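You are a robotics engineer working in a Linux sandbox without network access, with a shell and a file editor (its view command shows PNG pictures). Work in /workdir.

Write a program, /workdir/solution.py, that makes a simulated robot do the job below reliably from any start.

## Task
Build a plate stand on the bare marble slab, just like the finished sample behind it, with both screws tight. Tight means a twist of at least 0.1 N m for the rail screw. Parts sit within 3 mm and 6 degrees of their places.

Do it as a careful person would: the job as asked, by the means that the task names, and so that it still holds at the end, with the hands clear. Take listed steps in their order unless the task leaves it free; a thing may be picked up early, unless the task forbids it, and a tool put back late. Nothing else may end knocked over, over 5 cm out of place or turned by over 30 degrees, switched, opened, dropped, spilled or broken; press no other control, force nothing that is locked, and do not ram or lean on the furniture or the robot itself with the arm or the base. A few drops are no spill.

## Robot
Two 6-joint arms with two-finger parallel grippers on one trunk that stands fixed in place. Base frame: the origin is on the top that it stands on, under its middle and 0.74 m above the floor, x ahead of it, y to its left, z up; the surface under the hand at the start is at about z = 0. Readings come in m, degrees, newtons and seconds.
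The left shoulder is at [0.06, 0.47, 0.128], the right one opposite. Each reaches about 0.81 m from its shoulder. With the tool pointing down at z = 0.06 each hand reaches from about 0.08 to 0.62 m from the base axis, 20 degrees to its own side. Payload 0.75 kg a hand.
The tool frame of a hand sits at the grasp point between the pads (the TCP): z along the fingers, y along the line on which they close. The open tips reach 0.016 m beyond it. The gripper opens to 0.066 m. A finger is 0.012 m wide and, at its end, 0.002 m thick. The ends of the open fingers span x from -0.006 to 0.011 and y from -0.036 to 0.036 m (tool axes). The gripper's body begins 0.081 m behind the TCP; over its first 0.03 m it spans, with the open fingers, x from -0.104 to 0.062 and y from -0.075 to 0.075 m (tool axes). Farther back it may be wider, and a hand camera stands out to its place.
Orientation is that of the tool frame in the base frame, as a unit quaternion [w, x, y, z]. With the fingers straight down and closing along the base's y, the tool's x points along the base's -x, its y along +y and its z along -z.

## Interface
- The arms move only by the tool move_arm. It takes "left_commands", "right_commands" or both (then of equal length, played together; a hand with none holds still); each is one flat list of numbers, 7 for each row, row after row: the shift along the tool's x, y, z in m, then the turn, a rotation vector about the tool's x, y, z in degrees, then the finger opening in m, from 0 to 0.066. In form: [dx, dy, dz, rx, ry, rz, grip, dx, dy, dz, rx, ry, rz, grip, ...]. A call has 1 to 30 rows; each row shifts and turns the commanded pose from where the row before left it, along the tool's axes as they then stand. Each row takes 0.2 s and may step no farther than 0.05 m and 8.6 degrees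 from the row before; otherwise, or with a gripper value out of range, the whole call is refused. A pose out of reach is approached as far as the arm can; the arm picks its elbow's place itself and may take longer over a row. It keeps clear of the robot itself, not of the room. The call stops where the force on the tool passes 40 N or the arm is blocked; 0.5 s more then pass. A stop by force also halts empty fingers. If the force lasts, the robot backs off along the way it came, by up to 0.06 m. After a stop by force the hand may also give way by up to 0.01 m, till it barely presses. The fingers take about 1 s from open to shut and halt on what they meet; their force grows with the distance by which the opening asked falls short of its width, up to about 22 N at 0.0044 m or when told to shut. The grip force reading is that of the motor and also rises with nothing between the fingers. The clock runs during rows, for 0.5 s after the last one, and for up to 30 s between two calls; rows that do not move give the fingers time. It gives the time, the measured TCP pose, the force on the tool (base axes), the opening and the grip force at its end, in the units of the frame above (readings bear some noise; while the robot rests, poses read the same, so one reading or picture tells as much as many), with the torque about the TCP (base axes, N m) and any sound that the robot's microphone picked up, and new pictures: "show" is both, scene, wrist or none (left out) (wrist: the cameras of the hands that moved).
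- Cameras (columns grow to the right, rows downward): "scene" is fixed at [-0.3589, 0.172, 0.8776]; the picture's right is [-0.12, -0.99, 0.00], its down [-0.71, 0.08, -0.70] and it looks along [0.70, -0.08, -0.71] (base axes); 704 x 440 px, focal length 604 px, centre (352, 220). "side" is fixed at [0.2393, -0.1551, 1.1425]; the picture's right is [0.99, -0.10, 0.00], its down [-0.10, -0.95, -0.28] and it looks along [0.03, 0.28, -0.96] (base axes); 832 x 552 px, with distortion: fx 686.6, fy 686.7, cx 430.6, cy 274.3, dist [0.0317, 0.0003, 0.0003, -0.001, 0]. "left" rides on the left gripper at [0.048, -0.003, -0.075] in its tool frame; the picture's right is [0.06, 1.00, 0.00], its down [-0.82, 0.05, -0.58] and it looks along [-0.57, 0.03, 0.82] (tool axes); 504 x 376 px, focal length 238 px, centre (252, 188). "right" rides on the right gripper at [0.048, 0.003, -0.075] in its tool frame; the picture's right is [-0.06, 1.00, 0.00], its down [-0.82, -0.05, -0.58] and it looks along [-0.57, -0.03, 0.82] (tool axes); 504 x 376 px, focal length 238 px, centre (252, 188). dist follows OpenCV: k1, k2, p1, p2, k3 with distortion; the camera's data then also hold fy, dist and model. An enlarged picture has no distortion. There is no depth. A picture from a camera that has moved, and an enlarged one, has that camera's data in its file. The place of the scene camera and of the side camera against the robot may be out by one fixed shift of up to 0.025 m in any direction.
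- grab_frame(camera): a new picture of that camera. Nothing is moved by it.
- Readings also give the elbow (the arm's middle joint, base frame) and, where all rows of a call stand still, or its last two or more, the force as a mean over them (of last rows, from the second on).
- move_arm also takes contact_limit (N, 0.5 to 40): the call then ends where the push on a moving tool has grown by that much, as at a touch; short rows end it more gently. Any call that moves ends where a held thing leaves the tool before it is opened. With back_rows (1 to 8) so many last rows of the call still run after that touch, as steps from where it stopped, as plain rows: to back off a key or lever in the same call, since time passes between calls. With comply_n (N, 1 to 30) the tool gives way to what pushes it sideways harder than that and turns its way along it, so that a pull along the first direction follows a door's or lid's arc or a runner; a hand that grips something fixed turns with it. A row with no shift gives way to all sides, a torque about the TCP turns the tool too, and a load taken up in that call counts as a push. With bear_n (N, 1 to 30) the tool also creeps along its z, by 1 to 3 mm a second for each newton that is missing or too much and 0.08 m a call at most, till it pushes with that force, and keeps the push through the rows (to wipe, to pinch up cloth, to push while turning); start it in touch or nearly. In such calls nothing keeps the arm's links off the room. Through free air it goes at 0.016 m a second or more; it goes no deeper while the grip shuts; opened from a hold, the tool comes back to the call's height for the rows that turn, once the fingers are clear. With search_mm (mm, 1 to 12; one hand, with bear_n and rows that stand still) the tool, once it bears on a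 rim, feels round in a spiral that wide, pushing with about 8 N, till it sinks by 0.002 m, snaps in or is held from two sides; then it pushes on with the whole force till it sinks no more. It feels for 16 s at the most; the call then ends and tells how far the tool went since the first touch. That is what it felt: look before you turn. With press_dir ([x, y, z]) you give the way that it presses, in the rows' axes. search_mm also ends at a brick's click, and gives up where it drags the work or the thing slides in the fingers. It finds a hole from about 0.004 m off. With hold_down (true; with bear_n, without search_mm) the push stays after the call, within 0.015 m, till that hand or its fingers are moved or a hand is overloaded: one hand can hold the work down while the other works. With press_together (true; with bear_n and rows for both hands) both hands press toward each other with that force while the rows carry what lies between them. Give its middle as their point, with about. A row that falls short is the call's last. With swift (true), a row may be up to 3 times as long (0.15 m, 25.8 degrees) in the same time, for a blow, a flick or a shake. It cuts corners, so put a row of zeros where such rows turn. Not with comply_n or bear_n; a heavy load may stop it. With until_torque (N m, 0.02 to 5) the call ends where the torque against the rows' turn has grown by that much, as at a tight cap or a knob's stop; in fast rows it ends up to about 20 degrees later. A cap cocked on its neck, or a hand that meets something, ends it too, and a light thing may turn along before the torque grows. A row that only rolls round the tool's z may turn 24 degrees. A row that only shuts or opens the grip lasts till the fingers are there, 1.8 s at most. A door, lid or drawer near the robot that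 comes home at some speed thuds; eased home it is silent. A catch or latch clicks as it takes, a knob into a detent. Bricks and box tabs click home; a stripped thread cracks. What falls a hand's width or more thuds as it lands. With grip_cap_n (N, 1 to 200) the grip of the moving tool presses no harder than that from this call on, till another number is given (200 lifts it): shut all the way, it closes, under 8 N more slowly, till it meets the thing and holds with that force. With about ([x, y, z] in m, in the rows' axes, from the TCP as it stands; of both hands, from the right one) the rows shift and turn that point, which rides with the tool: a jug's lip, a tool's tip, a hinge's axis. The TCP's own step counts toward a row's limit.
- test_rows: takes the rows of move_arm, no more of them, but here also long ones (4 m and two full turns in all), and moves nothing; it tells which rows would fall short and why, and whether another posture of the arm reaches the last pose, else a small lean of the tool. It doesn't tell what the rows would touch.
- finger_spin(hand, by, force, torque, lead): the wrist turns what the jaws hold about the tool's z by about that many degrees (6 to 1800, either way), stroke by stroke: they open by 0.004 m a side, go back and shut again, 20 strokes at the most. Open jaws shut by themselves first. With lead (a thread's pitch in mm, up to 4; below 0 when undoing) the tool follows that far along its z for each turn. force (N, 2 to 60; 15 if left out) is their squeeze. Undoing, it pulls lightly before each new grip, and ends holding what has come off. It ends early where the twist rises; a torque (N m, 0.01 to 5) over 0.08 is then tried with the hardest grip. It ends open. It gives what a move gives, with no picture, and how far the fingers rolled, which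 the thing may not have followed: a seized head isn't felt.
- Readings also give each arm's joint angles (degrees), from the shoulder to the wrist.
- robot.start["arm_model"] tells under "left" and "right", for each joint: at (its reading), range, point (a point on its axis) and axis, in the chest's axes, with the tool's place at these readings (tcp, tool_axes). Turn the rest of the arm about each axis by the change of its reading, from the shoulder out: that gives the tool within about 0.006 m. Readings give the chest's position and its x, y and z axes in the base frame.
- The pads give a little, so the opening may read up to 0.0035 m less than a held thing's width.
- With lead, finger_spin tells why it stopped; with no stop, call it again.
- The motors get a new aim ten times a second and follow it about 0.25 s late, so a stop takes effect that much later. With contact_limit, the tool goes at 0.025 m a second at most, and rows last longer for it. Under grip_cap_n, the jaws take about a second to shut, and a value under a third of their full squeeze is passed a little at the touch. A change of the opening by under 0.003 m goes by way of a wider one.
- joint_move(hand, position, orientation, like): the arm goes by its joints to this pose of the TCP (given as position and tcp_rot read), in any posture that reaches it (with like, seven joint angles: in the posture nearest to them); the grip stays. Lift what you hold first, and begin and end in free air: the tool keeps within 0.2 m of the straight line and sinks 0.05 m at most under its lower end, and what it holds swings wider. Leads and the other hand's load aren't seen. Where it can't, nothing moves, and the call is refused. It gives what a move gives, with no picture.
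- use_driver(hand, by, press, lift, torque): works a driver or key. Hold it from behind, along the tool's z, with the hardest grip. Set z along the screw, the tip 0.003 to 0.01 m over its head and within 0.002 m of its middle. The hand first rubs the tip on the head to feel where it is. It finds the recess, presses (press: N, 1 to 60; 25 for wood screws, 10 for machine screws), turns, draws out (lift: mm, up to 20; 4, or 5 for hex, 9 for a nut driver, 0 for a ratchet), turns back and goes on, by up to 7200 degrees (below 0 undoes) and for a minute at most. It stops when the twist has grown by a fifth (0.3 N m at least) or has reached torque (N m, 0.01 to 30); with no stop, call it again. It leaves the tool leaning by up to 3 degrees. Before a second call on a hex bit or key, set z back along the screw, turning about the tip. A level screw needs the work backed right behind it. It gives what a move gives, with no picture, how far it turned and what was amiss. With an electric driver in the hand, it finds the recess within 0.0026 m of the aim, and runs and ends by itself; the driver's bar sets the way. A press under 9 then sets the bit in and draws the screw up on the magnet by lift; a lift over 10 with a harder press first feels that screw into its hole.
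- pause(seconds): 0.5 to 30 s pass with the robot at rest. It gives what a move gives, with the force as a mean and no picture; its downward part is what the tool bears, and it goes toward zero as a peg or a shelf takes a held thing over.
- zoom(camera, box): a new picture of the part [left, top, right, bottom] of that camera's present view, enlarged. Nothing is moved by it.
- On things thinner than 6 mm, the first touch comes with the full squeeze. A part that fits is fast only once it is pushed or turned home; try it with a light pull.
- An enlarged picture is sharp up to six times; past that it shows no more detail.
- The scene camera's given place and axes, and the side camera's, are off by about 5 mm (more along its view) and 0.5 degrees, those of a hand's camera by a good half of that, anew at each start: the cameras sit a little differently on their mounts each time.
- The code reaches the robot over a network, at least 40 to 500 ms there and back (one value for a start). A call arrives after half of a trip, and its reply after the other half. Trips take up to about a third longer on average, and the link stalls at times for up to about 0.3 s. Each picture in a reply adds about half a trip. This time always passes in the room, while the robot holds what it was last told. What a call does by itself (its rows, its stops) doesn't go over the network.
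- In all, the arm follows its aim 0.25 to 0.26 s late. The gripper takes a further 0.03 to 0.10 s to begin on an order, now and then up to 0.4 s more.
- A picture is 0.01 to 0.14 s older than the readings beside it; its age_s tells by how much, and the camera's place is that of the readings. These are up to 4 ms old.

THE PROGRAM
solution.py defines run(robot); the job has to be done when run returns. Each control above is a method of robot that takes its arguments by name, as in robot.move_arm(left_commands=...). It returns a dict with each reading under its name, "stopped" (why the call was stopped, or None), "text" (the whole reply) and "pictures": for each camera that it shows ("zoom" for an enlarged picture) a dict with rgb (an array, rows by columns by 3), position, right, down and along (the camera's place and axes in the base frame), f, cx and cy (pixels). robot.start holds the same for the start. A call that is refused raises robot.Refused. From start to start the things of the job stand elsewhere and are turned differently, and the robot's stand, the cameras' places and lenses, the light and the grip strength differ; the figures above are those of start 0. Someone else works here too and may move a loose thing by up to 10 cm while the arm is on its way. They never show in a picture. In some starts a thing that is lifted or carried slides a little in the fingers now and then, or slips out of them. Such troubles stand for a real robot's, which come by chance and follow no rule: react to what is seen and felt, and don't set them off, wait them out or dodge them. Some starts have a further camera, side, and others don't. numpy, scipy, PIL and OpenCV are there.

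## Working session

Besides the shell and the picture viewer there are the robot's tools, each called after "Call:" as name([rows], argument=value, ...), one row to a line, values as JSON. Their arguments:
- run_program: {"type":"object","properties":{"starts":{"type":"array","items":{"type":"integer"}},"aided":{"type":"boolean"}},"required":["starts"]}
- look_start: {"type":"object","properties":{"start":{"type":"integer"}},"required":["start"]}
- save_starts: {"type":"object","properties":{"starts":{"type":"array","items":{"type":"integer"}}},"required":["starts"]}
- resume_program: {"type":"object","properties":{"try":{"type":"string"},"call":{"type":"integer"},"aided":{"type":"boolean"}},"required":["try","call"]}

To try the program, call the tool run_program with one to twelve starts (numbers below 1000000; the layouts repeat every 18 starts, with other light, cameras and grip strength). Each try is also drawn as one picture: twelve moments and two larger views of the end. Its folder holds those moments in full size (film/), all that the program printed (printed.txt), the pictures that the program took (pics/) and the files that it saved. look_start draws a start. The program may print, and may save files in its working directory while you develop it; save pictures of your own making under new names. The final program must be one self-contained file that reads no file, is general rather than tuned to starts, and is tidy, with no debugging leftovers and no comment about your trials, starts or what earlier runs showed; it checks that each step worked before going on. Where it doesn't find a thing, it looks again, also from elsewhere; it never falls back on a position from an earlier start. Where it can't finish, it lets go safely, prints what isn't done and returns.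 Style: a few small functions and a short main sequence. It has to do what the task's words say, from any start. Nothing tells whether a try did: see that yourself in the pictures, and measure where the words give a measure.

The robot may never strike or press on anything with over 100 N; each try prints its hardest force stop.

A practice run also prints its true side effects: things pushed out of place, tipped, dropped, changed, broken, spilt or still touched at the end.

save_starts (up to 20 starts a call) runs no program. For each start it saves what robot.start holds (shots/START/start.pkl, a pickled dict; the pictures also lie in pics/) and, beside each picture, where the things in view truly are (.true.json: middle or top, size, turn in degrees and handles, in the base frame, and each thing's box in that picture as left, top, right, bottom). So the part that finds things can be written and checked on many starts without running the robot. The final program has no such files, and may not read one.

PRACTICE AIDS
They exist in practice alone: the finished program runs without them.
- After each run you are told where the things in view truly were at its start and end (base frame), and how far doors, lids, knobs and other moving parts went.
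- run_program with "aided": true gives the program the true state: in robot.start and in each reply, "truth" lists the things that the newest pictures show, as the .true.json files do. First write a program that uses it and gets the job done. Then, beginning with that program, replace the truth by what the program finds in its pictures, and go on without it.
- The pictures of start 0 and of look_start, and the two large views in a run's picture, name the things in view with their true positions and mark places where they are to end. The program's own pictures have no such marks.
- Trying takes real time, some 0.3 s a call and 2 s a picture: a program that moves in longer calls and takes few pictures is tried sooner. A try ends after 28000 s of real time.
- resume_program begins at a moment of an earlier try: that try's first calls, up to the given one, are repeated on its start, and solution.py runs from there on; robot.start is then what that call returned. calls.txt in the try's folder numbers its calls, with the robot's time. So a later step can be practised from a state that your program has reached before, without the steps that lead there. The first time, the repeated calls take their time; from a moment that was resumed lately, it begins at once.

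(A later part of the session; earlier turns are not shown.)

Call:
run_program(starts=[55,66,68,58,81,85,73,84,86,70,74,77], aided=true)

```text
start 55: the program ran to its end; ended at 1223 s after 800 calls; force stops 0; side effects: none; picture: runs/058_start55/film.png
truly, at the start (base frame, m): beech rail middle [0.41, 0.288, 0.01], turned -79.0 degrees; short peg middle [0.29, 0.451, 0.039], turned 79.0 degrees; short peg middle [0.283, 0.416, 0.039], turned 79.0 degrees; short peg middle [0.276, 0.381, 0.039], turned 79.0 degrees; short peg middle [0.269, 0.346, 0.039], turned 79.0 degrees; short peg middle [0.262, 0.31, 0.039], turned 79.0 degrees; beech rail middle [0.561, 0.346, 0.01], turned -100.0 degrees; long peg middle [0.337, 0.442, 0.059], turned 79.0 degrees; long peg middle [0.33, 0.407, 0.059], turned 79.0 degrees; long peg middle [0.323, 0.371, 0.059], turned 79.0 degrees; long peg middle [0.316, 0.336, 0.059], turned 79.0 degrees; long peg middle [0.309, 0.301, 0.059], turned 79.0 degrees; cutlery beaker middle [0.512, 0.102, 0.043], turned -29.0 degrees; rail screw middle [0.254, 0.271, 0.022], turned 79.0 degrees; rail screw middle [0.301, 0.262, 0.022], turned 79.0 degrees; filter bowl middle [0.36, -0.428, 0.08], turned -90.0 degrees
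truly, at the end (base frame, m): beech rail middle [0.392, 0.03, 0.028], turned -90.0 degrees; short peg middle [0.308, -0.046, 0.056], turned -46.0 degrees; short peg middle [0.308, -0.008, 0.056], turned -31.0 degrees; short peg middle [0.308, 0.03, 0.056], turned 104.0 degrees; short peg middle [0.308, 0.068, 0.056], turned 105.0 degrees; short peg middle [0.308, 0.106, 0.055], turned 45.0 degrees; beech rail middle [0.308, 0.03, 0.028], turned 90.0 degrees; long peg middle [0.392, -0.046, 0.076], turned 111.0 degrees; long peg middle [0.392, -0.008, 0.076], turned 91.0 degrees; long peg middle [0.391, 0.03, 0.076], turned 91.0 degrees; long peg middle [0.392, 0.068, 0.076], turned 93.0 degrees; long peg middle [0.391, 0.106, 0.075], turned 45.0 degrees; cutlery beaker middle [0.35, -0.122, 0.061], turned -43.0 degrees; rail screw middle [0.307, 0.134, 0.026], turned 24.0 degrees; rail screw middle [0.391, 0.134, 0.026], turned -112.0 degrees; filter bowl middle [0.36, -0.428, 0.08], turned -90.0 degrees
That did not work: the rail is not where it was
That did not work: stopped in row 11 (left hand): the held thing left the tool; the commanded pose is now the measured one
That did not work: the rail is not where it was
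b3 !75 r1 !128 !136 r1 s1 w8 s1 w8 + T + T p4 p1 p1 p1 p1 p1 p1 p1 p1 p2 | 800 calls 1593 s

start 66: the program ran to its end; ended at 1870 s after 1044 calls; force stops 0; side effects: none; picture: runs/058_start66/film.png
truly, at the start (base frame, m): beech rail middle [0.483, 0.345, 0.01], turned 42.0 degrees; short peg middle [0.251, 0.384, 0.039], turned 101.0 degrees; short peg middle [0.258, 0.349, 0.039], turned 101.0 degrees; short peg middle [0.265, 0.313, 0.039], turned 101.0 degrees; short peg middle [0.272, 0.278, 0.039], turned 101.0 degrees; short peg middle [0.278, 0.243, 0.039], turned 101.0 degrees; beech rail middle [0.129, 0.123, 0.01], turned 79.0 degrees; long peg middle [0.298, 0.393, 0.059], turned 101.0 degrees; long peg middle [0.305, 0.358, 0.059], turned 101.0 degrees; long peg middle [0.312, 0.322, 0.059], turned 101.0 degrees; long peg middle [0.319, 0.287, 0.059], turned 101.0 degrees; long peg middle [0.325, 0.252, 0.059], turned 101.0 degrees; cutlery beaker middle [0.531, 0.118, 0.043], turned 162.0 degrees; rail screw middle [0.286, 0.203, 0.022], turned 101.0 degrees; rail screw middle [0.333, 0.212, 0.022], turned 101.0 degrees; filter bowl middle [0.36, -0.428, 0.08], turned -90.0 degrees
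truly, at the end (base frame, m): beech rail middle [0.392, 0.03, 0.028], turned -90.0 degrees; short peg middle [0.308, -0.047, 0.056], turned 107.0 degrees; short peg middle [0.308, -0.009, 0.056], turned 105.0 degrees; short peg middle [0.308, 0.029, 0.056], turned 105.0 degrees; short peg middle [0.308, 0.067, 0.056], turned 107.0 degrees; short peg middle [0.308, 0.105, 0.055], turned 75.0 degrees; beech rail middle [0.308, 0.029, 0.028], turned 90.0 degrees; long peg middle [0.392, -0.046, 0.076], turned 131.0 degrees; long peg middle [0.392, -0.008, 0.076], turned 90.0 degrees; long peg middle [0.392, 0.03, 0.076], turned 93.0 degrees; long peg middle [0.392, 0.068, 0.076], turned 90.0 degrees; long peg middle [0.392, 0.106, 0.075], turned 74.0 degrees; cutlery beaker middle [0.35, -0.121, 0.061], turned 151.0 degrees; rail screw middle [0.307, 0.134, 0.026], turned 45.0 degrees; rail screw middle [0.391, 0.134, 0.026], turned -111.0 degrees; filter bowl middle [0.36, -0.428, 0.08], turned -90.0 degrees
That did not work: the beaker does not go into its place
That did not work: the beaker does not go into its place
!137 !236 b2 r7 r1 s1 w8 s1 w8 + T + T p3 p1 p4 p1 p2 p2 p1 p1 p2 p2 | 1044 calls 2338 s

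start 68: the program ran to its end; ended at 1238 s after 733 calls; force stops 0; side effects: none; picture: runs/058_start68/film.png
truly, at the start (base frame, m): beech rail middle [0.35, 0.306, 0.01], turned -90.0 degrees; short peg middle [0.217, 0.412, 0.039], turned 100.0 degrees; short peg middle [0.223, 0.376, 0.039], turned 100.0 degrees; short peg middle [0.229, 0.341, 0.039], turned 100.0 degrees; short peg middle [0.235, 0.305, 0.039], turned 100.0 degrees; short peg middle [0.241, 0.27, 0.039], turned 100.0 degrees; beech rail middle [0.462, 0.376, 0.01], turned 75.0 degrees; long peg middle [0.265, 0.42, 0.059], turned 100.0 degrees; long peg middle [0.271, 0.384, 0.059], turned 100.0 degrees; long peg middle [0.277, 0.349, 0.059], turned 100.0 degrees; long peg middle [0.283, 0.313, 0.059], turned 100.0 degrees; long peg middle [0.289, 0.278, 0.059], turned 100.0 degrees; cutlery beaker middle [0.483, 0.117, 0.043], turned -61.0 degrees; rail screw middle [0.248, 0.23, 0.022], turned 100.0 degrees; rail screw middle [0.295, 0.238, 0.022], turned 100.0 degrees; bare marble slab middle [0.35, 0.0, 0.016], turned -90.0 degrees
truly, at the end (base frame, m): beech rail middle [0.391, 0.03, 0.028], turned 90.0 degrees; short peg middle [0.308, -0.046, 0.056], turned 105.0 degrees; short peg middle [0.308, -0.008, 0.056], turned 92.0 degrees; short peg middle [0.308, 0.03, 0.056], turned 91.0 degrees; short peg middle [0.308, 0.068, 0.056], turned 90.0 degrees; short peg middle [0.308, 0.106, 0.055], turned 75.0 degrees; beech rail middle [0.308, 0.03, 0.028], turned -90.0 degrees; long peg middle [0.392, -0.046, 0.076], turned 63.0 degrees; long peg middle [0.392, -0.008, 0.076], turned 92.0 degrees; long peg middle [0.392, 0.03, 0.076], turned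 91.0 degrees; long peg middle [0.391, 0.068, 0.076], turned 92.0 degrees; long peg middle [0.391, 0.106, 0.075], turned 60.0 degrees; cutlery beaker middle [0.35, -0.121, 0.061], turned -74.0 degrees; rail screw middle [0.307, 0.134, 0.026], turned 36.0 degrees; rail screw middle [0.391, 0.135, 0.026], turned -110.0 degrees; filter bowl middle [0.36, -0.428, 0.08], turned -90.0 degrees
b1 r1 r1 s1 w8 s1 w8 + T + T p1 p4 p1 p1 p1 p1 p2 p2 p1 p1 | 733 calls 1587 s

start 58: the program ran to its end; ended at 1114 s after 718 calls; force stops 0; side effects: none; picture: runs/058_start58/film.png
truly, at the start (base frame, m): beech rail middle [0.39, 0.305, 0.01], turned -90.0 degrees; short peg middle [0.283, 0.45, 0.039], turned 91.0 degrees; short peg middle [0.283, 0.414, 0.039], turned 91.0 degrees; short peg middle [0.284, 0.378, 0.039], turned 91.0 degrees; short peg middle [0.285, 0.342, 0.039], turned 91.0 degrees; short peg middle [0.286, 0.306, 0.039], turned 91.0 degrees; beech rail middle [0.515, 0.365, 0.01], turned 116.0 degrees; long peg middle [0.331, 0.452, 0.059], turned 91.0 degrees; long peg middle [0.331, 0.416, 0.059], turned 91.0 degrees; long peg middle [0.332, 0.38, 0.059], turned 91.0 degrees; long peg middle [0.333, 0.344, 0.059], turned 91.0 degrees; long peg middle [0.334, 0.308, 0.059], turned 91.0 degrees; cutlery beaker middle [0.491, 0.203, 0.043], turned 139.0 degrees; rail screw middle [0.287, 0.266, 0.022], turned 91.0 degrees; rail screw middle [0.335, 0.268, 0.022], turned 91.0 degrees; filter bowl middle [0.36, -0.428, 0.08], turned -90.0 degrees
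truly, at the end (base frame, m): beech rail middle [0.307, 0.03, 0.028], turned 90.0 degrees; short peg middle [0.307, -0.046, 0.056], turned 105.0 degrees; short peg middle [0.307, -0.008, 0.056], turned 90.0 degrees; short peg middle [0.307, 0.03, 0.056], turned 90.0 degrees; short peg middle [0.307, 0.068, 0.056], turned 90.0 degrees; short peg middle [0.307, 0.106, 0.055], turned 45.0 degrees; beech rail middle [0.391, 0.03, 0.028], turned 90.0 degrees; long peg middle [0.392, -0.045, 0.076], turned 127.0 degrees; long peg middle [0.392, -0.008, 0.076], turned 105.0 degrees; long peg middle [0.391, 0.03, 0.076], turned 92.0 degrees; long peg middle [0.391, 0.068, 0.076], turned 90.0 degrees; long peg middle [0.391, 0.106, 0.075], turned 45.0 degrees; cutlery beaker middle [0.35, -0.12, 0.061], turned 108.0 degrees; rail screw middle [0.306, 0.134, 0.026], turned 24.0 degrees; rail screw middle [0.39, 0.135, 0.026], turned -113.0 degrees; filter bowl middle [0.36, -0.428, 0.08], turned -90.0 degrees
b1 r1 r2 s1 w8 s1 w8 + T + T p2 p1 p3 p1 p1 p1 p1 p1 p1 p1 | 718 calls 1475 s

start 81: the program ran to its end; ended at 1501 s after 810 calls; force stops 0; side effects: none; picture: runs/058_start81/film.png
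truly, at the start (base frame, m): beech rail middle [0.312, 0.397, 0.01], turned -97.0 degrees; short peg middle [0.075, 0.361, 0.039], turned 91.0 degrees; short peg middle [0.075, 0.325, 0.039], turned 91.0 degrees; short peg middle [0.075, 0.289, 0.039], turned 91.0 degrees; short peg middle [0.076, 0.253, 0.039], turned 91.0 degrees; short peg middle [0.076, 0.217, 0.039], turned 91.0 degrees; beech rail middle [0.402, 0.431, 0.01], turned -92.0 degrees; long peg middle [0.123, 0.361, 0.059], turned 91.0 degrees; long peg middle [0.123, 0.325, 0.059], turned 91.0 degrees; long peg middle [0.123, 0.289, 0.059], turned 91.0 degrees; long peg middle [0.124, 0.253, 0.059], turned 91.0 degrees; long peg middle [0.124, 0.217, 0.059], turned 91.0 degrees; cutlery beaker middle [0.389, 0.232, 0.043], turned -122.0 degrees; rail screw middle [0.077, 0.177, 0.022], turned 91.0 degrees; rail screw middle [0.125, 0.177, 0.022], turned 91.0 degrees; filter bowl middle [0.26, -0.482, 0.08], turned -87.0 degrees
truly, at the end (base frame, m): beech rail middle [0.207, 0.081, 0.028], turned -90.0 degrees; short peg middle [0.207, 0.005, 0.056], turned 103.0 degrees; short peg middle [0.207, 0.043, 0.056], turned 105.0 degrees; short peg middle [0.207, 0.081, 0.056], turned 105.0 degrees; short peg middle [0.207, 0.118, 0.056], turned 105.0 degrees; short peg middle [0.207, 0.156, 0.055], turned 103.0 degrees; beech rail middle [0.292, 0.081, 0.028], turned -90.0 degrees; long peg middle [0.292, 0.005, 0.076], turned 107.0 degrees; long peg middle [0.292, 0.043, 0.076], turned 105.0 degrees; long peg middle [0.291, 0.082, 0.076], turned 120.0 degrees; long peg middle [0.291, 0.12, 0.076], turned 104.0 degrees; long peg middle [0.291, 0.157, 0.075], turned 92.0 degrees; cutlery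 beaker middle [0.25, -0.07, 0.061], turned -166.0 degrees; rail screw middle [0.207, 0.185, 0.026], turned 71.0 degrees; rail screw middle [0.291, 0.185, 0.026], turned -77.0 degrees; filter bowl middle [0.26, -0.482, 0.08], turned -87.0 degrees
b1 r1 r1 s1 w8 s1 w8 + T + T p2 p1 p1 p1 p2 p1 p2 p1 p1 p1 | 810 calls 1939 s

start 85: the program ran to its end; ended at 1424 s after 861 calls; force stops 0; side effects: none; picture: runs/058_start85/film.png
truly, at the start (base frame, m): beech rail middle [0.241, 0.297, 0.01], turned 104.0 degrees; short peg middle [0.061, 0.277, 0.039], turned 100.0 degrees; short peg middle [0.067, 0.241, 0.039], turned 100.0 degrees; short peg middle [0.073, 0.206, 0.039], turned 100.0 degrees; short peg middle [0.079, 0.17, 0.039], turned 100.0 degrees; short peg middle [0.085, 0.135, 0.039], turned 100.0 degrees; beech rail middle [0.369, 0.375, 0.01], turned 62.0 degrees; long peg middle [0.108, 0.285, 0.059], turned 100.0 degrees; long peg middle [0.114, 0.249, 0.059], turned 100.0 degrees; long peg middle [0.12, 0.214, 0.059], turned 100.0 degrees; long peg middle [0.126, 0.178, 0.059], turned 100.0 degrees; long peg middle [0.132, 0.143, 0.059], turned 100.0 degrees; cutlery beaker middle [0.419, 0.185, 0.043], turned 97.0 degrees; rail screw middle [0.092, 0.095, 0.022], turned 100.0 degrees; rail screw middle [0.139, 0.103, 0.022], turned 100.0 degrees; filter bowl middle [0.26, -0.428, 0.08], turned -90.0 degrees
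truly, at the end (base frame, m): beech rail middle [0.208, 0.031, 0.028], turned 90.0 degrees; short peg middle [0.208, -0.045, 0.056], turned 120.0 degrees; short peg middle [0.208, -0.007, 0.056], turned 118.0 degrees; short peg middle [0.208, 0.031, 0.056], turned 119.0 degrees; short peg middle [0.209, 0.069, 0.056], turned 119.0 degrees; short peg middle [0.208, 0.107, 0.055], turned 105.0 degrees; beech rail middle [0.293, 0.031, 0.028], turned -90.0 degrees; long peg middle [0.292, -0.045, 0.076], turned 126.0 degrees; long peg middle [0.292, -0.007, 0.076], turned 106.0 degrees; long peg middle [0.293, 0.031, 0.076], turned 93.0 degrees; long peg middle [0.293, 0.069, 0.076], turned 120.0 degrees; long peg middle [0.293, 0.107, 0.075], turned 105.0 degrees; cutlery beaker middle [0.25, -0.12, 0.061], turned 50.0 degrees; rail screw middle [0.208, 0.135, 0.026], turned 67.0 degrees; rail screw middle [0.292, 0.135, 0.026], turned -84.0 degrees; filter bowl middle [0.26, -0.428, 0.08], turned -90.0 degrees
That did not work: the beaker is not where it was
!40 b1 r4 r3 s1 w8 s1 w8 + + T + T p1 p1 p1 p1 p1 p1 p1 p1 p1 p1 | 861 calls 1960 s

start 73: the program ran to its end; ended at 1403 s after 811 calls; force stops 0; side effects: none; picture: runs/058_start73/film.png
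truly, at the start (base frame, m): beech rail middle [0.41, 0.288, 0.01], turned -79.0 degrees; short peg middle [0.29, 0.451, 0.039], turned 79.0 degrees; short peg middle [0.283, 0.416, 0.039], turned 79.0 degrees; short peg middle [0.276, 0.381, 0.039], turned 79.0 degrees; short peg middle [0.269, 0.346, 0.039], turned 79.0 degrees; short peg middle [0.262, 0.31, 0.039], turned 79.0 degrees; beech rail middle [0.561, 0.346, 0.01], turned -100.0 degrees; long peg middle [0.337, 0.442, 0.059], turned 79.0 degrees; long peg middle [0.33, 0.407, 0.059], turned 79.0 degrees; long peg middle [0.323, 0.371, 0.059], turned 79.0 degrees; long peg middle [0.316, 0.336, 0.059], turned 79.0 degrees; long peg middle [0.309, 0.301, 0.059], turned 79.0 degrees; cutlery beaker middle [0.512, 0.102, 0.043], turned -29.0 degrees; rail screw middle [0.254, 0.271, 0.022], turned 79.0 degrees; rail screw middle [0.301, 0.262, 0.022], turned 79.0 degrees; filter bowl middle [0.36, -0.428, 0.08], turned -90.0 degrees
truly, at the end (base frame, m): beech rail middle [0.32, 0.023, 0.028], turned -94.0 degrees; short peg middle [0.315, -0.053, 0.056], turned -51.0 degrees; short peg middle [0.317, -0.016, 0.056], turned -49.0 degrees; short peg middle [0.32, 0.022, 0.056], turned 86.0 degrees; short peg middle [0.322, 0.061, 0.056], turned 89.0 degrees; short peg middle [0.325, 0.098, 0.055], turned 42.0 degrees; beech rail middle [0.404, 0.017, 0.028], turned 86.0 degrees; long peg middle [0.398, -0.059, 0.076], turned 108.0 degrees; long peg middle [0.401, -0.021, 0.076], turned 78.0 degrees; long peg middle [0.404, 0.017, 0.076], turned 85.0 degrees; long peg middle [0.407, 0.055, 0.075], turned 86.0 degrees; long peg middle [0.41, 0.092, 0.075], turned 42.0 degrees; cutlery beaker middle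 [0.351, -0.13, 0.061], turned -47.0 degrees; rail screw middle [0.327, 0.126, 0.026], turned 19.0 degrees; rail screw middle [0.411, 0.12, 0.026], turned -118.0 degrees; filter bowl middle [0.36, -0.428, 0.08], turned -90.0 degrees
That did not work: the beaker is not where it was
That did not work: the slab is not where it was
!32 b2 r1 r1 s1 !228 w5 s1 w8 + T + T p1 p1 p1 p1 p1 p1 p1 p1 p5 p1 | 811 calls 1777 s

start 84: the program ran to its end; ended at 1476 s after 933 calls; force stops 0; side effects: none; picture: runs/058_start84/film.png
truly, at the start (base frame, m): beech rail middle [0.483, 0.345, 0.01], turned 42.0 degrees; short peg middle [0.251, 0.384, 0.039], turned 101.0 degrees; short peg middle [0.258, 0.349, 0.039], turned 101.0 degrees; short peg middle [0.265, 0.313, 0.039], turned 101.0 degrees; short peg middle [0.272, 0.278, 0.039], turned 101.0 degrees; short peg middle [0.278, 0.243, 0.039], turned 101.0 degrees; beech rail middle [0.129, 0.123, 0.01], turned 79.0 degrees; long peg middle [0.298, 0.393, 0.059], turned 101.0 degrees; long peg middle [0.305, 0.358, 0.059], turned 101.0 degrees; long peg middle [0.312, 0.322, 0.059], turned 101.0 degrees; long peg middle [0.319, 0.287, 0.059], turned 101.0 degrees; long peg middle [0.325, 0.252, 0.059], turned 101.0 degrees; cutlery beaker middle [0.531, 0.118, 0.043], turned 162.0 degrees; rail screw middle [0.286, 0.203, 0.022], turned 101.0 degrees; rail screw middle [0.333, 0.212, 0.022], turned 101.0 degrees; filter bowl middle [0.36, -0.428, 0.08], turned -90.0 degrees
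truly, at the end (base frame, m): beech rail middle [0.393, 0.03, 0.028], turned -90.0 degrees; short peg middle [0.308, -0.045, 0.056], turned 106.0 degrees; short peg middle [0.308, -0.008, 0.056], turned 105.0 degrees; short peg middle [0.308, 0.03, 0.056], turned 105.0 degrees; short peg middle [0.308, 0.068, 0.056], turned 105.0 degrees; short peg middle [0.308, 0.107, 0.055], turned 87.0 degrees; beech rail middle [0.308, 0.03, 0.028], turned 90.0 degrees; long peg middle [0.393, -0.046, 0.076], turned 112.0 degrees; long peg middle [0.393, -0.008, 0.076], turned 91.0 degrees; long peg middle [0.393, 0.03, 0.076], turned 90.0 degrees; long peg middle [0.394, 0.068, 0.076], turned 90.0 degrees; long peg middle [0.394, 0.106, 0.075], turned 59.0 degrees; cutlery beaker middle [0.35, -0.122, 0.061], turned 131.0 degrees; rail screw middle [0.309, 0.134, 0.026], turned 38.0 degrees; rail screw middle [0.393, 0.134, 0.026], turned -112.0 degrees; filter bowl middle [0.36, -0.428, 0.08], turned -90.0 degrees
b1 r4 r1 s1 w8 s1 w8 + T + + T p4 p7 p1 p1 p1 p4 p2 p1 p1 p4 | 933 calls 2022 s

start 86: the program ran to its end; ended at 1395 s after 836 calls; force stops 0; side effects: none; picture: runs/058_start86/film.png
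truly, at the start (base frame, m): beech rail middle [0.35, 0.306, 0.01], turned -90.0 degrees; short peg middle [0.217, 0.412, 0.039], turned 100.0 degrees; short peg middle [0.223, 0.376, 0.039], turned 100.0 degrees; short peg middle [0.229, 0.341, 0.039], turned 100.0 degrees; short peg middle [0.235, 0.305, 0.039], turned 100.0 degrees; short peg middle [0.241, 0.27, 0.039], turned 100.0 degrees; beech rail middle [0.462, 0.376, 0.01], turned 75.0 degrees; long peg middle [0.265, 0.42, 0.059], turned 100.0 degrees; long peg middle [0.271, 0.384, 0.059], turned 100.0 degrees; long peg middle [0.277, 0.349, 0.059], turned 100.0 degrees; long peg middle [0.283, 0.313, 0.059], turned 100.0 degrees; long peg middle [0.289, 0.278, 0.059], turned 100.0 degrees; cutlery beaker middle [0.483, 0.117, 0.043], turned -61.0 degrees; rail screw middle [0.248, 0.23, 0.022], turned 100.0 degrees; rail screw middle [0.295, 0.238, 0.022], turned 100.0 degrees; filter bowl middle [0.36, -0.428, 0.08], turned -90.0 degrees
truly, at the end (base frame, m): beech rail middle [0.391, 0.03, 0.028], turned 90.0 degrees; short peg middle [0.307, -0.046, 0.056], turned 106.0 degrees; short peg middle [0.307, -0.008, 0.056], turned 92.0 degrees; short peg middle [0.307, 0.03, 0.056], turned 90.0 degrees; short peg middle [0.307, 0.068, 0.055], turned 92.0 degrees; short peg middle [0.307, 0.106, 0.055], turned 89.0 degrees; beech rail middle [0.307, 0.03, 0.028], turned -90.0 degrees; long peg middle [0.392, -0.045, 0.076], turned 60.0 degrees; long peg middle [0.392, -0.008, 0.076], turned 91.0 degrees; long peg middle [0.391, 0.031, 0.076], turned 91.0 degrees; long peg middle [0.391, 0.068, 0.076], turned 91.0 degrees; long peg middle [0.391, 0.106, 0.075], turned 59.0 degrees; cutlery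 beaker middle [0.35, -0.121, 0.061], turned -79.0 degrees; rail screw middle [0.306, 0.134, 0.026], turned 30.0 degrees; rail screw middle [0.39, 0.135, 0.026], turned -107.0 degrees; filter bowl middle [0.36, -0.428, 0.08], turned -90.0 degrees
That did not work: the beaker is not where it was
!31 b1 r1 r4 s1 w8 s1 w8 + T + T p1 p2 p1 p1 p1 p1 p1 p1 p3 p4 | 836 calls 1911 s

start 70: the program ran to its end; ended at 1272 s after 743 calls; force stops 0; side effects: none; picture: runs/058_start70/film.png
truly, at the start (base frame, m): beech rail middle [0.434, 0.301, 0.01], turned -83.0 degrees; short peg middle [0.289, 0.382, 0.039], turned 87.0 degrees; short peg middle [0.287, 0.346, 0.039], turned 87.0 degrees; short peg middle [0.285, 0.31, 0.039], turned 87.0 degrees; short peg middle [0.283, 0.274, 0.039], turned 87.0 degrees; short peg middle [0.281, 0.238, 0.039], turned 87.0 degrees; beech rail middle [0.498, 0.327, 0.01], turned -95.0 degrees; long peg middle [0.337, 0.38, 0.059], turned 87.0 degrees; long peg middle [0.335, 0.344, 0.059], turned 87.0 degrees; long peg middle [0.333, 0.308, 0.059], turned 87.0 degrees; long peg middle [0.331, 0.272, 0.059], turned 87.0 degrees; long peg middle [0.329, 0.236, 0.059], turned 87.0 degrees; cutlery beaker middle [0.161, 0.162, 0.043], turned -171.0 degrees; rail screw middle [0.279, 0.199, 0.022], turned 87.0 degrees; rail screw middle [0.327, 0.196, 0.022], turned 87.0 degrees; filter bowl middle [0.36, -0.428, 0.08], turned -90.0 degrees
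truly, at the end (base frame, m): beech rail middle [0.393, 0.03, 0.028], turned -90.0 degrees; short peg middle [0.308, -0.046, 0.056], turned 105.0 degrees; short peg middle [0.309, -0.008, 0.056], turned 89.0 degrees; short peg middle [0.309, 0.03, 0.056], turned 90.0 degrees; short peg middle [0.309, 0.068, 0.056], turned 93.0 degrees; short peg middle [0.31, 0.107, 0.055], turned 58.0 degrees; beech rail middle [0.309, 0.03, 0.028], turned -90.0 degrees; long peg middle [0.392, -0.046, 0.076], turned 128.0 degrees; long peg middle [0.393, -0.008, 0.076], turned 91.0 degrees; long peg middle [0.393, 0.029, 0.076], turned 93.0 degrees; long peg middle [0.393, 0.068, 0.076], turned 90.0 degrees; long peg middle [0.393, 0.106, 0.075], turned 60.0 degrees; cutlery beaker middle [0.35, -0.121, 0.061], turned -172.0 degrees; rail screw middle [0.309, 0.134, 0.026], turned 28.0 degrees; rail screw middle [0.393, 0.134, 0.026], turned -108.0 degrees; filter bowl middle [0.36, -0.428, 0.08], turned -90.0 degrees
b1 r1 r1 s1 w8 s1 w8 + T + T p2 p1 p2 p1 p1 p2 p1 p1 p4 p2 | 743 calls 1752 s

start 74: the program ran to its end; ended at 1353 s after 809 calls; force stops 0; side effects: none; picture: runs/058_start74/film.png
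truly, at the start (base frame, m): beech rail middle [0.082, 0.241, 0.01], turned -112.0 degrees; short peg middle [0.299, 0.454, 0.039], turned 87.0 degrees; short peg middle [0.298, 0.418, 0.039], turned 87.0 degrees; short peg middle [0.296, 0.382, 0.039], turned 87.0 degrees; short peg middle [0.294, 0.346, 0.039], turned 87.0 degrees; short peg middle [0.292, 0.31, 0.039], turned 87.0 degrees; beech rail middle [0.464, 0.287, 0.01], turned -106.0 degrees; long peg middle [0.347, 0.451, 0.059], turned 87.0 degrees; long peg middle [0.345, 0.416, 0.059], turned 87.0 degrees; long peg middle [0.344, 0.38, 0.059], turned 87.0 degrees; long peg middle [0.342, 0.344, 0.059], turned 87.0 degrees; long peg middle [0.34, 0.308, 0.059], turned 87.0 degrees; cutlery beaker middle [0.491, 0.096, 0.043], turned 83.0 degrees; rail screw middle [0.29, 0.27, 0.022], turned 87.0 degrees; rail screw middle [0.338, 0.268, 0.022], turned 87.0 degrees; filter bowl middle [0.36, -0.428, 0.08], turned -90.0 degrees
truly, at the end (base frame, m): beech rail middle [0.308, 0.03, 0.028], turned -90.0 degrees; short peg middle [0.307, -0.046, 0.056], turned 105.0 degrees; short peg middle [0.308, -0.008, 0.056], turned 90.0 degrees; short peg middle [0.308, 0.03, 0.056], turned 90.0 degrees; short peg middle [0.308, 0.068, 0.056], turned 90.0 degrees; short peg middle [0.308, 0.106, 0.055], turned 47.0 degrees; beech rail middle [0.392, 0.03, 0.028], turned -90.0 degrees; long peg middle [0.392, -0.046, 0.076], turned 126.0 degrees; long peg middle [0.392, -0.008, 0.076], turned 90.0 degrees; long peg middle [0.392, 0.03, 0.076], turned 91.0 degrees; long peg middle [0.392, 0.068, 0.075], turned 90.0 degrees; long peg middle [0.392, 0.106, 0.075], turned 46.0 degrees; cutlery beaker middle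 [0.35, -0.122, 0.061], turned 69.0 degrees; rail screw middle [0.307, 0.134, 0.026], turned 20.0 degrees; rail screw middle [0.391, 0.134, 0.026], turned -117.0 degrees; filter bowl middle [0.36, -0.428, 0.08], turned -90.0 degrees
That did not work: the rail is not where it was
b1 !56 r1 r1 s1 w8 s1 w8 + + T + T p1 p1 p1 p1 p1 p1 p1 p1 p1 p2 | 809 calls 1894 s

start 77: the program ran to its end; ended at 1304 s after 850 calls; force stops 0; side effects: none; picture: runs/058_start77/film.png
truly, at the start (base frame, m): beech rail middle [0.361, 0.354, 0.01], turned -94.0 degrees; short peg middle [0.179, 0.393, 0.039], turned 91.0 degrees; short peg middle [0.179, 0.357, 0.039], turned 91.0 degrees; short peg middle [0.18, 0.321, 0.039], turned 91.0 degrees; short peg middle [0.18, 0.285, 0.039], turned 91.0 degrees; short peg middle [0.181, 0.249, 0.039], turned 91.0 degrees; beech rail middle [0.505, 0.309, 0.01], turned -71.0 degrees; long peg middle [0.227, 0.393, 0.059], turned 91.0 degrees; long peg middle [0.227, 0.357, 0.059], turned 91.0 degrees; long peg middle [0.228, 0.321, 0.059], turned 91.0 degrees; long peg middle [0.228, 0.285, 0.059], turned 91.0 degrees; long peg middle [0.229, 0.249, 0.059], turned 91.0 degrees; cutlery beaker middle [0.491, 0.115, 0.043], turned -62.0 degrees; rail screw middle [0.181, 0.209, 0.022], turned 91.0 degrees; rail screw middle [0.229, 0.209, 0.022], turned 91.0 degrees; filter bowl middle [0.36, -0.428, 0.08], turned -90.0 degrees
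truly, at the end (base frame, m): beech rail middle [0.308, 0.03, 0.028], turned -90.0 degrees; short peg middle [0.307, -0.046, 0.056], turned -33.0 degrees; short peg middle [0.308, -0.008, 0.056], turned 89.0 degrees; short peg middle [0.307, 0.03, 0.056], turned 91.0 degrees; short peg middle [0.308, 0.068, 0.056], turned 92.0 degrees; short peg middle [0.308, 0.105, 0.055], turned 71.0 degrees; beech rail middle [0.392, 0.03, 0.028], turned -90.0 degrees; long peg middle [0.392, -0.046, 0.076], turned 126.0 degrees; long peg middle [0.392, -0.008, 0.076], turned 92.0 degrees; long peg middle [0.392, 0.03, 0.076], turned 93.0 degrees; long peg middle [0.392, 0.068, 0.076], turned 92.0 degrees; long peg middle [0.392, 0.106, 0.075], turned 75.0 degrees; cutlery beaker middle [0.35, -0.121, 0.061], turned -77.0 degrees; rail screw middle [0.307, 0.134, 0.026], turned 40.0 degrees; rail screw middle [0.391, 0.134, 0.026], turned -107.0 degrees; filter bowl middle [0.36, -0.428, 0.08], turned -90.0 degrees
b1 r4 r1 s1 w8 s1 w8 + T + T p1 p5 p4 p4 p1 p2 p1 p1 p1 p1 | 850 calls 1841 s
```

```bash
cd /workdir/runs; awk '$1>=130 && $1<=262' 058_start73/trace.txt | cut -c1-175 | head -80
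```

```text
130    refit slab #0 18 0.55 [-0.1  0.4 -0.   0.  -0.  -0. ]
130    in hand True #0 118 0.80 [ 0.2 -0.1 -0.1 -0.1 -0.1  0.1] [ 8.4  0.2 20.8] true [309.  30.] z[58. 79.] tilt 0 yaw -90.0
131      hv [-0. -0. 19.] at [-0.6  0.8 20.3] F [1.0, -1.2, 2.2] op 21.4
132      hv [ 0. -0. 27.] at [ 0.   1.1 26.7] F [0.9, -2.0, -5.6] op 21.4
133      hv [-0. -0. 19.] at [-0.7  0.6 19.9] F [0.6, -1.7, 2.7] op 21.4
134      hv [ 0. -0. 27.] at [-0.7  0.3 27.1] F [2.5, -3.7, -5.2] op 21.4
135      hv [-0. -0. 19.] at [-2.7  1.  19.1] F [-0.8, 0.4, 1.6] op 21.4
136      hv [ 0. -0. 27.] at [ 0.   0.8 27.2] F [-0.4, -1.4, -5.7] op 21.4
137      hv [-0. -0. 19.] at [ 0.6 -0.2 20. ] F [0.7, -0.2, 2.3] op 21.4
138      to [ 0. -0.  9.] at [-0.3  0.1  9.3] F [0.6, -0.1, 2.6] op 21.4
139    in hand True #0 124 0.84 [ 0.  -0.2 -0.1 -0.9 -0.  -0. ] [ 8.2  0.2 21. ] true [308.  30.] z[25. 48.] tilt 1 yaw -90.0
140      to [-0. -0.  4.] at [-0.7  0.2  3.8] F [-4.1, 6.7, -0.3] op 21.4
141      to [-0. -0. -1.] at [-0.7 -0.1  0.6] F [1.6, -2.3, 3.7] op 21.4
141    lower True 0.6
147    refit slab #0 164 0.90 [-0.  -0.2  0.2 -0.  -0.1  0. ]
147    sight rail 208 0.88 [-0.6 -0.   0.3 -0.  -0.3  0.1] true [307.  30.] z[18. 38.] tilt 0 yaw -90.0
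147 === mount screw 3
148    grip [0] spin -180 q [ 41.1   1.3 125.3  -0.   53.4 119.9]
151    refit block #0 419 0.68 [ 0.7 -0.   1.3  0.2 -0.   0. ]
156    holding op 9.9 29.4
159    refit rail #0 127 0.82 [-0.5  0.4 -0.1  0.1 -0.  -0.1]
160    ! zoom 2.51 times; it has an f, cx and cy of its own F None
160    in hand True #0 33 0.77 [ 0.3  0.2 -0.2  0.6 -0.3 -0. ] [ 4.3  0.3 40.8] true [393. 133.] z[64. 96.] tilt 0 yaw -90.0
161      hv [-0.  0. 27.] at [-0.1  0.1 27.6] F [0.9, -0.7, 3.2] op 9.9
162      to [-0.  0. 17.] at [ 0.9  0.2 16.7] F [1.4, -1.1, 2.2] op 9.9
163      to [-0.  0. 11.] at [ 0.7  0.4 11.5] F [0.1, -1.6, 3.2] op 9.9
164      to [-0.  0.  5.] at [ 1.6 -0.4  4.7] F [1.7, -0.7, 3.6] op 9.9
165      to [-0.  0. -1.] at [ 0.7 -0.5 -0.3] F [2.3, -1.1, 6.0] op 9.9
165    lower True -0.3
170    refit rail #0 186 0.85 [ 0.9 -0.7 -0.2 -0.  -0.  -0.2]
170    sight screw 22 0.59 [-0.3  0.1 -1.3 -0.2 -0.  -0. ] true [393. 134.] z[16. 48.] tilt 0 yaw -88.0
170 === run_down
172    refit slab #0 154 0.90 [ 0.3  0.2  0.1 -0.  -0.  -0.1]
172    sight rail 191 0.81 [ 0.2 -0.4  0.4  0.1  0.3 -0. ] true [393.  29.] z[18. 38.] tilt 0 yaw 90.0
174    refit rail #0 43 0.88 [-0.3 -0.5 -0.1  0.   0.   0. ]
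178    touch -0.9 aside -15.0 miss [ 0.1 -0.7  0. ] true [393. 134.] z[16. 48.] tilt 0 yaw -88.0
182    touch 10.0 aside 0 miss [ 0.5 -1.   0. ] true [393. 134.] z[16. 48.] tilt 0 yaw -88.0
188      twirled [ 0.2  0.3 -1.1] q5 -135 Mz 0.03 Fz -4.1 op 9.9
193      twirled [-1.3  1.  -1.8] q5 -135 Mz 0.03 Fz -6.8 op 9.5
198      twirled [-1.5  1.6 -1.6] q5 -134 Mz 0.1 Fz -11.5 op 9.5
203      twirled [-1.7  6.6  0.8] q5 -134 Mz 0.02 Fz 8.6 op 0.0
208      twirled [-0.3  3.6 -0.4] q5 -134 Mz 0.02 Fz 5.2 op 0.0
213      twirled [ 1.   3.4 -1.2] q5 -135 Mz 0.06 Fz 0.7 op 0.0
218      twirled [-0.2  3.4 -1.4] q5 -134 Mz -0.03 Fz 1.1 op 0.0
223      twirled [-2.3  0.6 -2.1] q5 -134 Mz 0.04 Fz -2.8 op 0.0
228 TROUBLE in refit : the slab is not where it was
235 === run_down
237    refit slab #0 154 0.93 [ 0.   0.2 -0.1 -0.  -0.   0. ]
237    sight rail 205 0.87 [ 0.  -0.3  0.2 -0.  -0.   0. ] true [405.  16.] z[18. 38.] tilt 0 yaw 86.0
239    refit rail #0 48 0.92 [-0.7 -0.5  0.3  0.  -0.  -0. ]
240    touch 8.1 aside -15.0 miss [ 1.3 -0.4  0. ] true [412. 120.] z[14. 46.] tilt 0 yaw 135.0
248    touch -1.7 aside 0 miss [0.4 0.3 0. ] true [412. 120.] z[14. 46.] tilt 0 yaw 134.0
253    refit slab #0 149 0.90 [0.5 0.6 0.  0.  0.  0. ]
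253    sight rail 208 0.88 [ 0.  -0.1  0.4  0.1  0.   0. ] true [405.  16.] z[18. 38.] tilt 0 yaw 86.0
255    refit rail #0 42 0.88 [-0.4 -0.9 -0.1 -0.  -0.   0.1]
259    touch -1.0 aside -15.0 miss [0.1 0.8 0. ] true [412. 120.] z[14. 46.] tilt 0 yaw 134.0
```

```bash
cd /workdir/runs; awk '$1<=70' 058_start66/trace.txt | cut -c1-175 | head -45; echo ...; awk '$1>=228 && $1<=262' 058_start66/trace.txt | cut -c1-175 | head -40
```

```text
19 calibrated [0.  0.2 0.2 1.4 1.3 1.1] [341.6  -2.8   0.    0.    0.   -0.3] misfit 0.61 n 9
27 survey beaker [524.6 112.7  -0. ] rail [477.4 341.  132.1] rail [122.2 121.3 168.7] block [282.  315.2  10.5]
27 === mount beaker 0
28    grip [0] spin 45 q [ 36.   32.8  82.1   8.6  33.7 -14.8]
31    refit beaker #0 106 0.68 [-0.8  0.3  0.7 -0.2 -0.2 -0. ]
33    refit beaker #0 106 0.68 [-0.3  0.4  0.9 -0.1 -0.1  0. ]
38    holding op 48.8 32.6
42    refit slab #0 33 0.89 [-0.   0.4 -0.3  0.   0.2  0.2]
42    in hand True #0 77 0.77 [ 0.2  2.4  0.1  0.5  0.1 -0. ] [34.1  0.2 41.1] true [ 349. -121.] z[ 51. 136.] tilt 0 yaw 149.0
43      hv [ 0. -0. 13.] at [-0.3 -0.6 12.9] F [1.1, -1.4, 1.4] op 48.4
44      to [-0. -0.  3.] at [ 0.7 -2.   7.3] F [1.0, -3.6, 10.7] op 48.4
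44    lower False 7.3
46    refit slab #0 28 0.88 [ 0.   0.2 -0.2  0.   0.1 -0.1]
46    in hand True #0 75 0.74 [-0.   2.1  0.3  2.2 -0.   0. ] [35.7  0.2 39.7] true [ 351. -124.] z[ 49. 136.] tilt 2 yaw 149.0
47      hv [ 0. -0. 13.] at [ 1.1 -0.6 10.9] F [8.8, -17.4, -2.0] op 48.4
48      hv [-0.  0. 21.] at [ 0.9  0.8 20. ] F [1.1, -1.3, -5.5] op 48.4
49      hv [ 0. -0. 13.] at [-0.2 -0.8 11.2] F [1.1, -0.7, 2.2] op 48.4
50      hv [-0.  0. 21.] at [ 0.3  0.9 20.6] F [1.3, -3.1, -5.7] op 48.4
51      hv [ 0. -0. 13.] at [-0.   0.9 10.8] F [1.5, -2.4, 2.1] op 48.4
52      hv [-0.  0. 21.] at [-0.  -0.6 23.1] F [3.3, -7.3, -3.6] op 48.4
53      hv [ 0. -0. 13.] at [ 0.4  1.3 10.7] F [-2.1, 5.7, 0.4] op 48.4
54      hv [-0.  0. 21.] at [ 0.1  1.1 19.5] F [2.2, -3.5, -5.6] op 48.4
55      hv [ 0. -0. 13.] at [ 0.1 -0.2 13.3] F [0.5, -0.3, 3.3] op 48.4
56      to [ 0. -0.  3.] at [ 0.6 -1.3  7. ] F [-0.4, -0.1, 8.6] op 48.4
56    lower False 7.0
58    refit slab #0 22 0.79 [-0.2 -0.1 -0.   0.   0.  -0.1]
58    in hand True #0 78 0.77 [ 0.1  0.8  0.1  1.3 -0.  -0. ] [36.3  0.3 39.2] true [ 352. -123.] z[ 53. 138.] tilt 0 yaw 150.0
59      hv [ 0.  -0.4 13. ] at [ 0.3 -1.  13.9] F [0.9, -0.5, 2.6] op 48.4
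60      to [ 0.  -0.4  3. ] at [ 0.4 -0.2  6.5] F [-0.7, 2.7, 5.2] op 48.4
60    lower False 6.5
62    refit slab #0 24 0.92 [-0.   0.  -0.1 -0.   0.   0. ]
62    in hand True #0 74 0.73 [ 0.   0.3  0.1  0.6  0.  -0. ] [36.6  0.3 38.9] true [ 351. -122.] z[ 51. 136.] tilt 0 yaw 150.0
63      hv [ 0.3  0.4 13. ] at [-0.3 -0.1 13.8] F [-0.4, -0.8, 1.0] op 48.4
64      hv [ 0.3  0.5 21. ] at [ 0.4 -0.1 20.9] F [1.2, -2.8, -6.7] op 48.4
65      hv [ 0.3  0.4 13. ] at [ 1.1  0.4 12.8] F [1.8, -2.0, 1.0] op 48.4
66      to [0.3 0.4 3. ] at [ 1.  -0.7  6.6] F [-0.1, -0.2, 7.6] op 48.4
66    lower False 6.6
68    refit slab #0 20 0.87 [-0.3 -0.1 -0.1 -0.   0.   0. ]
68    in hand True #2 71 0.70 [-0.   0.4 -0.   0.3 -0.   0. ] [36.9  0.3 38.7] true [ 351. -123.] z[ 55. 140.] tilt 0 yaw 150.0
69      hv [-0.7 -0.1 13. ] at [-0.4  0.2 13.2] F [1.1, -1.2, 1.9] op 48.4
70      to [-0.7 -0.1  3. ] at [-0.1 -0.6  6. ] F [-0.7, 1.2, 7.5] op 48.4
70    lower False 6.0
...
228      hv [-0.8  1.2 13. ] at [-0.5  3.1 12.2] F [-5.4, 13.5, -2.3] op 48.4
229      hv [-0.8  1.2 21. ] at [-0.8  0.1 23.6] F [5.0, -9.6, -3.7] op 48.4
230      hv [-0.8  1.2 13. ] at [-0.9  0.6 10.8] F [-3.0, 4.8, -0.2] op 48.4
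231      to [-0.8  1.2  3. ] at [ 0.5 -1.4  6.6] F [3.7, -7.3, 8.8] op 48.4
231    lower False 6.6
233    refit slab #0 24 0.96 [ 0.  -0.1 -0.  -0.   0.1 -0. ]
233    in hand True #0 33 0.38 [ 0.1 -0.6 -0.5 -0.5 -0.1 -0. ] [36.7  0.5 36. ] true [ 354. -127.] z[ 42. 139.] tilt 12 yaw 150.0
234      hv [-0.2 -1.5 13. ] at [-0.8 -1.5 12.6] F [-0.6, 3.1, 1.0] op 48.4
235      to [-0.2 -1.5  3. ] at [ 1.1 -2.4  6.5] F [0.1, -3.5, 7.3] op 48.4
235    lower False 6.5
236 TROUBLE in insert : the beaker does not go into its place
239 === mount beaker 0
242    refit slab #0 22 0.85 [-0.4 -0.3 -0.  -0.   0.  -0. ]
242    in hand True #0 33 0.38 [-0.1  0.  -0.1 -0.1  0.   0. ] [36.8  0.4 36.1] true [ 354. -126.] z[ 43. 141.] tilt 13 yaw 151.0
243      hv [ 0. -0. 13.] at [ 0.3  0.5 13.1] F [0.8, -0.7, 1.7] op 48.4
244      to [0. 0. 3.] at [ 1.3 -2.4  8.5] F [2.4, -7.0, 11.7] op 48.4
244    lower False 8.5
246    refit slab #0 20 0.95 [-0.2 -0.2  0.  -0.   0.   0. ]
246    in hand True #13 42 0.42 [-0.1  2.2 -2.2  6.8  0.  -0.1] [39.8  0.3 36.9] true [ 355. -128.] z[ 46. 142.] tilt 11 yaw 152.0
247      hv [ 0. -0. 13.] at [-0.6 -0.3 15.4] F [7.2, -15.9, -1.6] op 48.4
248      hv [-0.  0. 21.] at [-0.6  0.5 20.2] F [0.8, -1.5, -6.0] op 48.4
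249      hv [ 0. -0. 13.] at [-0.1 -1.  12.4] F [-0.6, 0.8, 0.9] op 48.4
250      hv [-0.  0. 21.] at [ 0.7  0.1 20.1] F [0.2, -1.7, -7.1] op 48.4
251      hv [ 0. -0. 13.] at [ 0.4 -0.1 11.1] F [-1.5, 4.4, 0.2] op 48.4
252      to [ 0. -0.  3.] at [ 0.1 -0.6  4.1] F [0.3, -1.2, 2.2] op 48.4
253      to [ 0. -0. -1.] at [ 0.4 -1.6  4. ] F [0.2, -0.3, 7.3] op 48.4
253    lower True 4.0
257    refit slab #0 33 0.89 [-0.3 -0.1 -0.1 -0.   0.1  0. ]
257    sight beaker 102 0.77 [-0.3  0.1  0.2  0.1 -0.   0. ] true [ 350. -121.] z[ 18. 103.] tilt 0 yaw 151.0
257 === mount rail 1
258    grip [0] spin 0 q [ 21.6  22.2 101.2 -13.7  52.   71.7]
262    refit rail #0 149 0.89 [ 0.2  0.3  1.4 -0.2 -0.   0. ]
```

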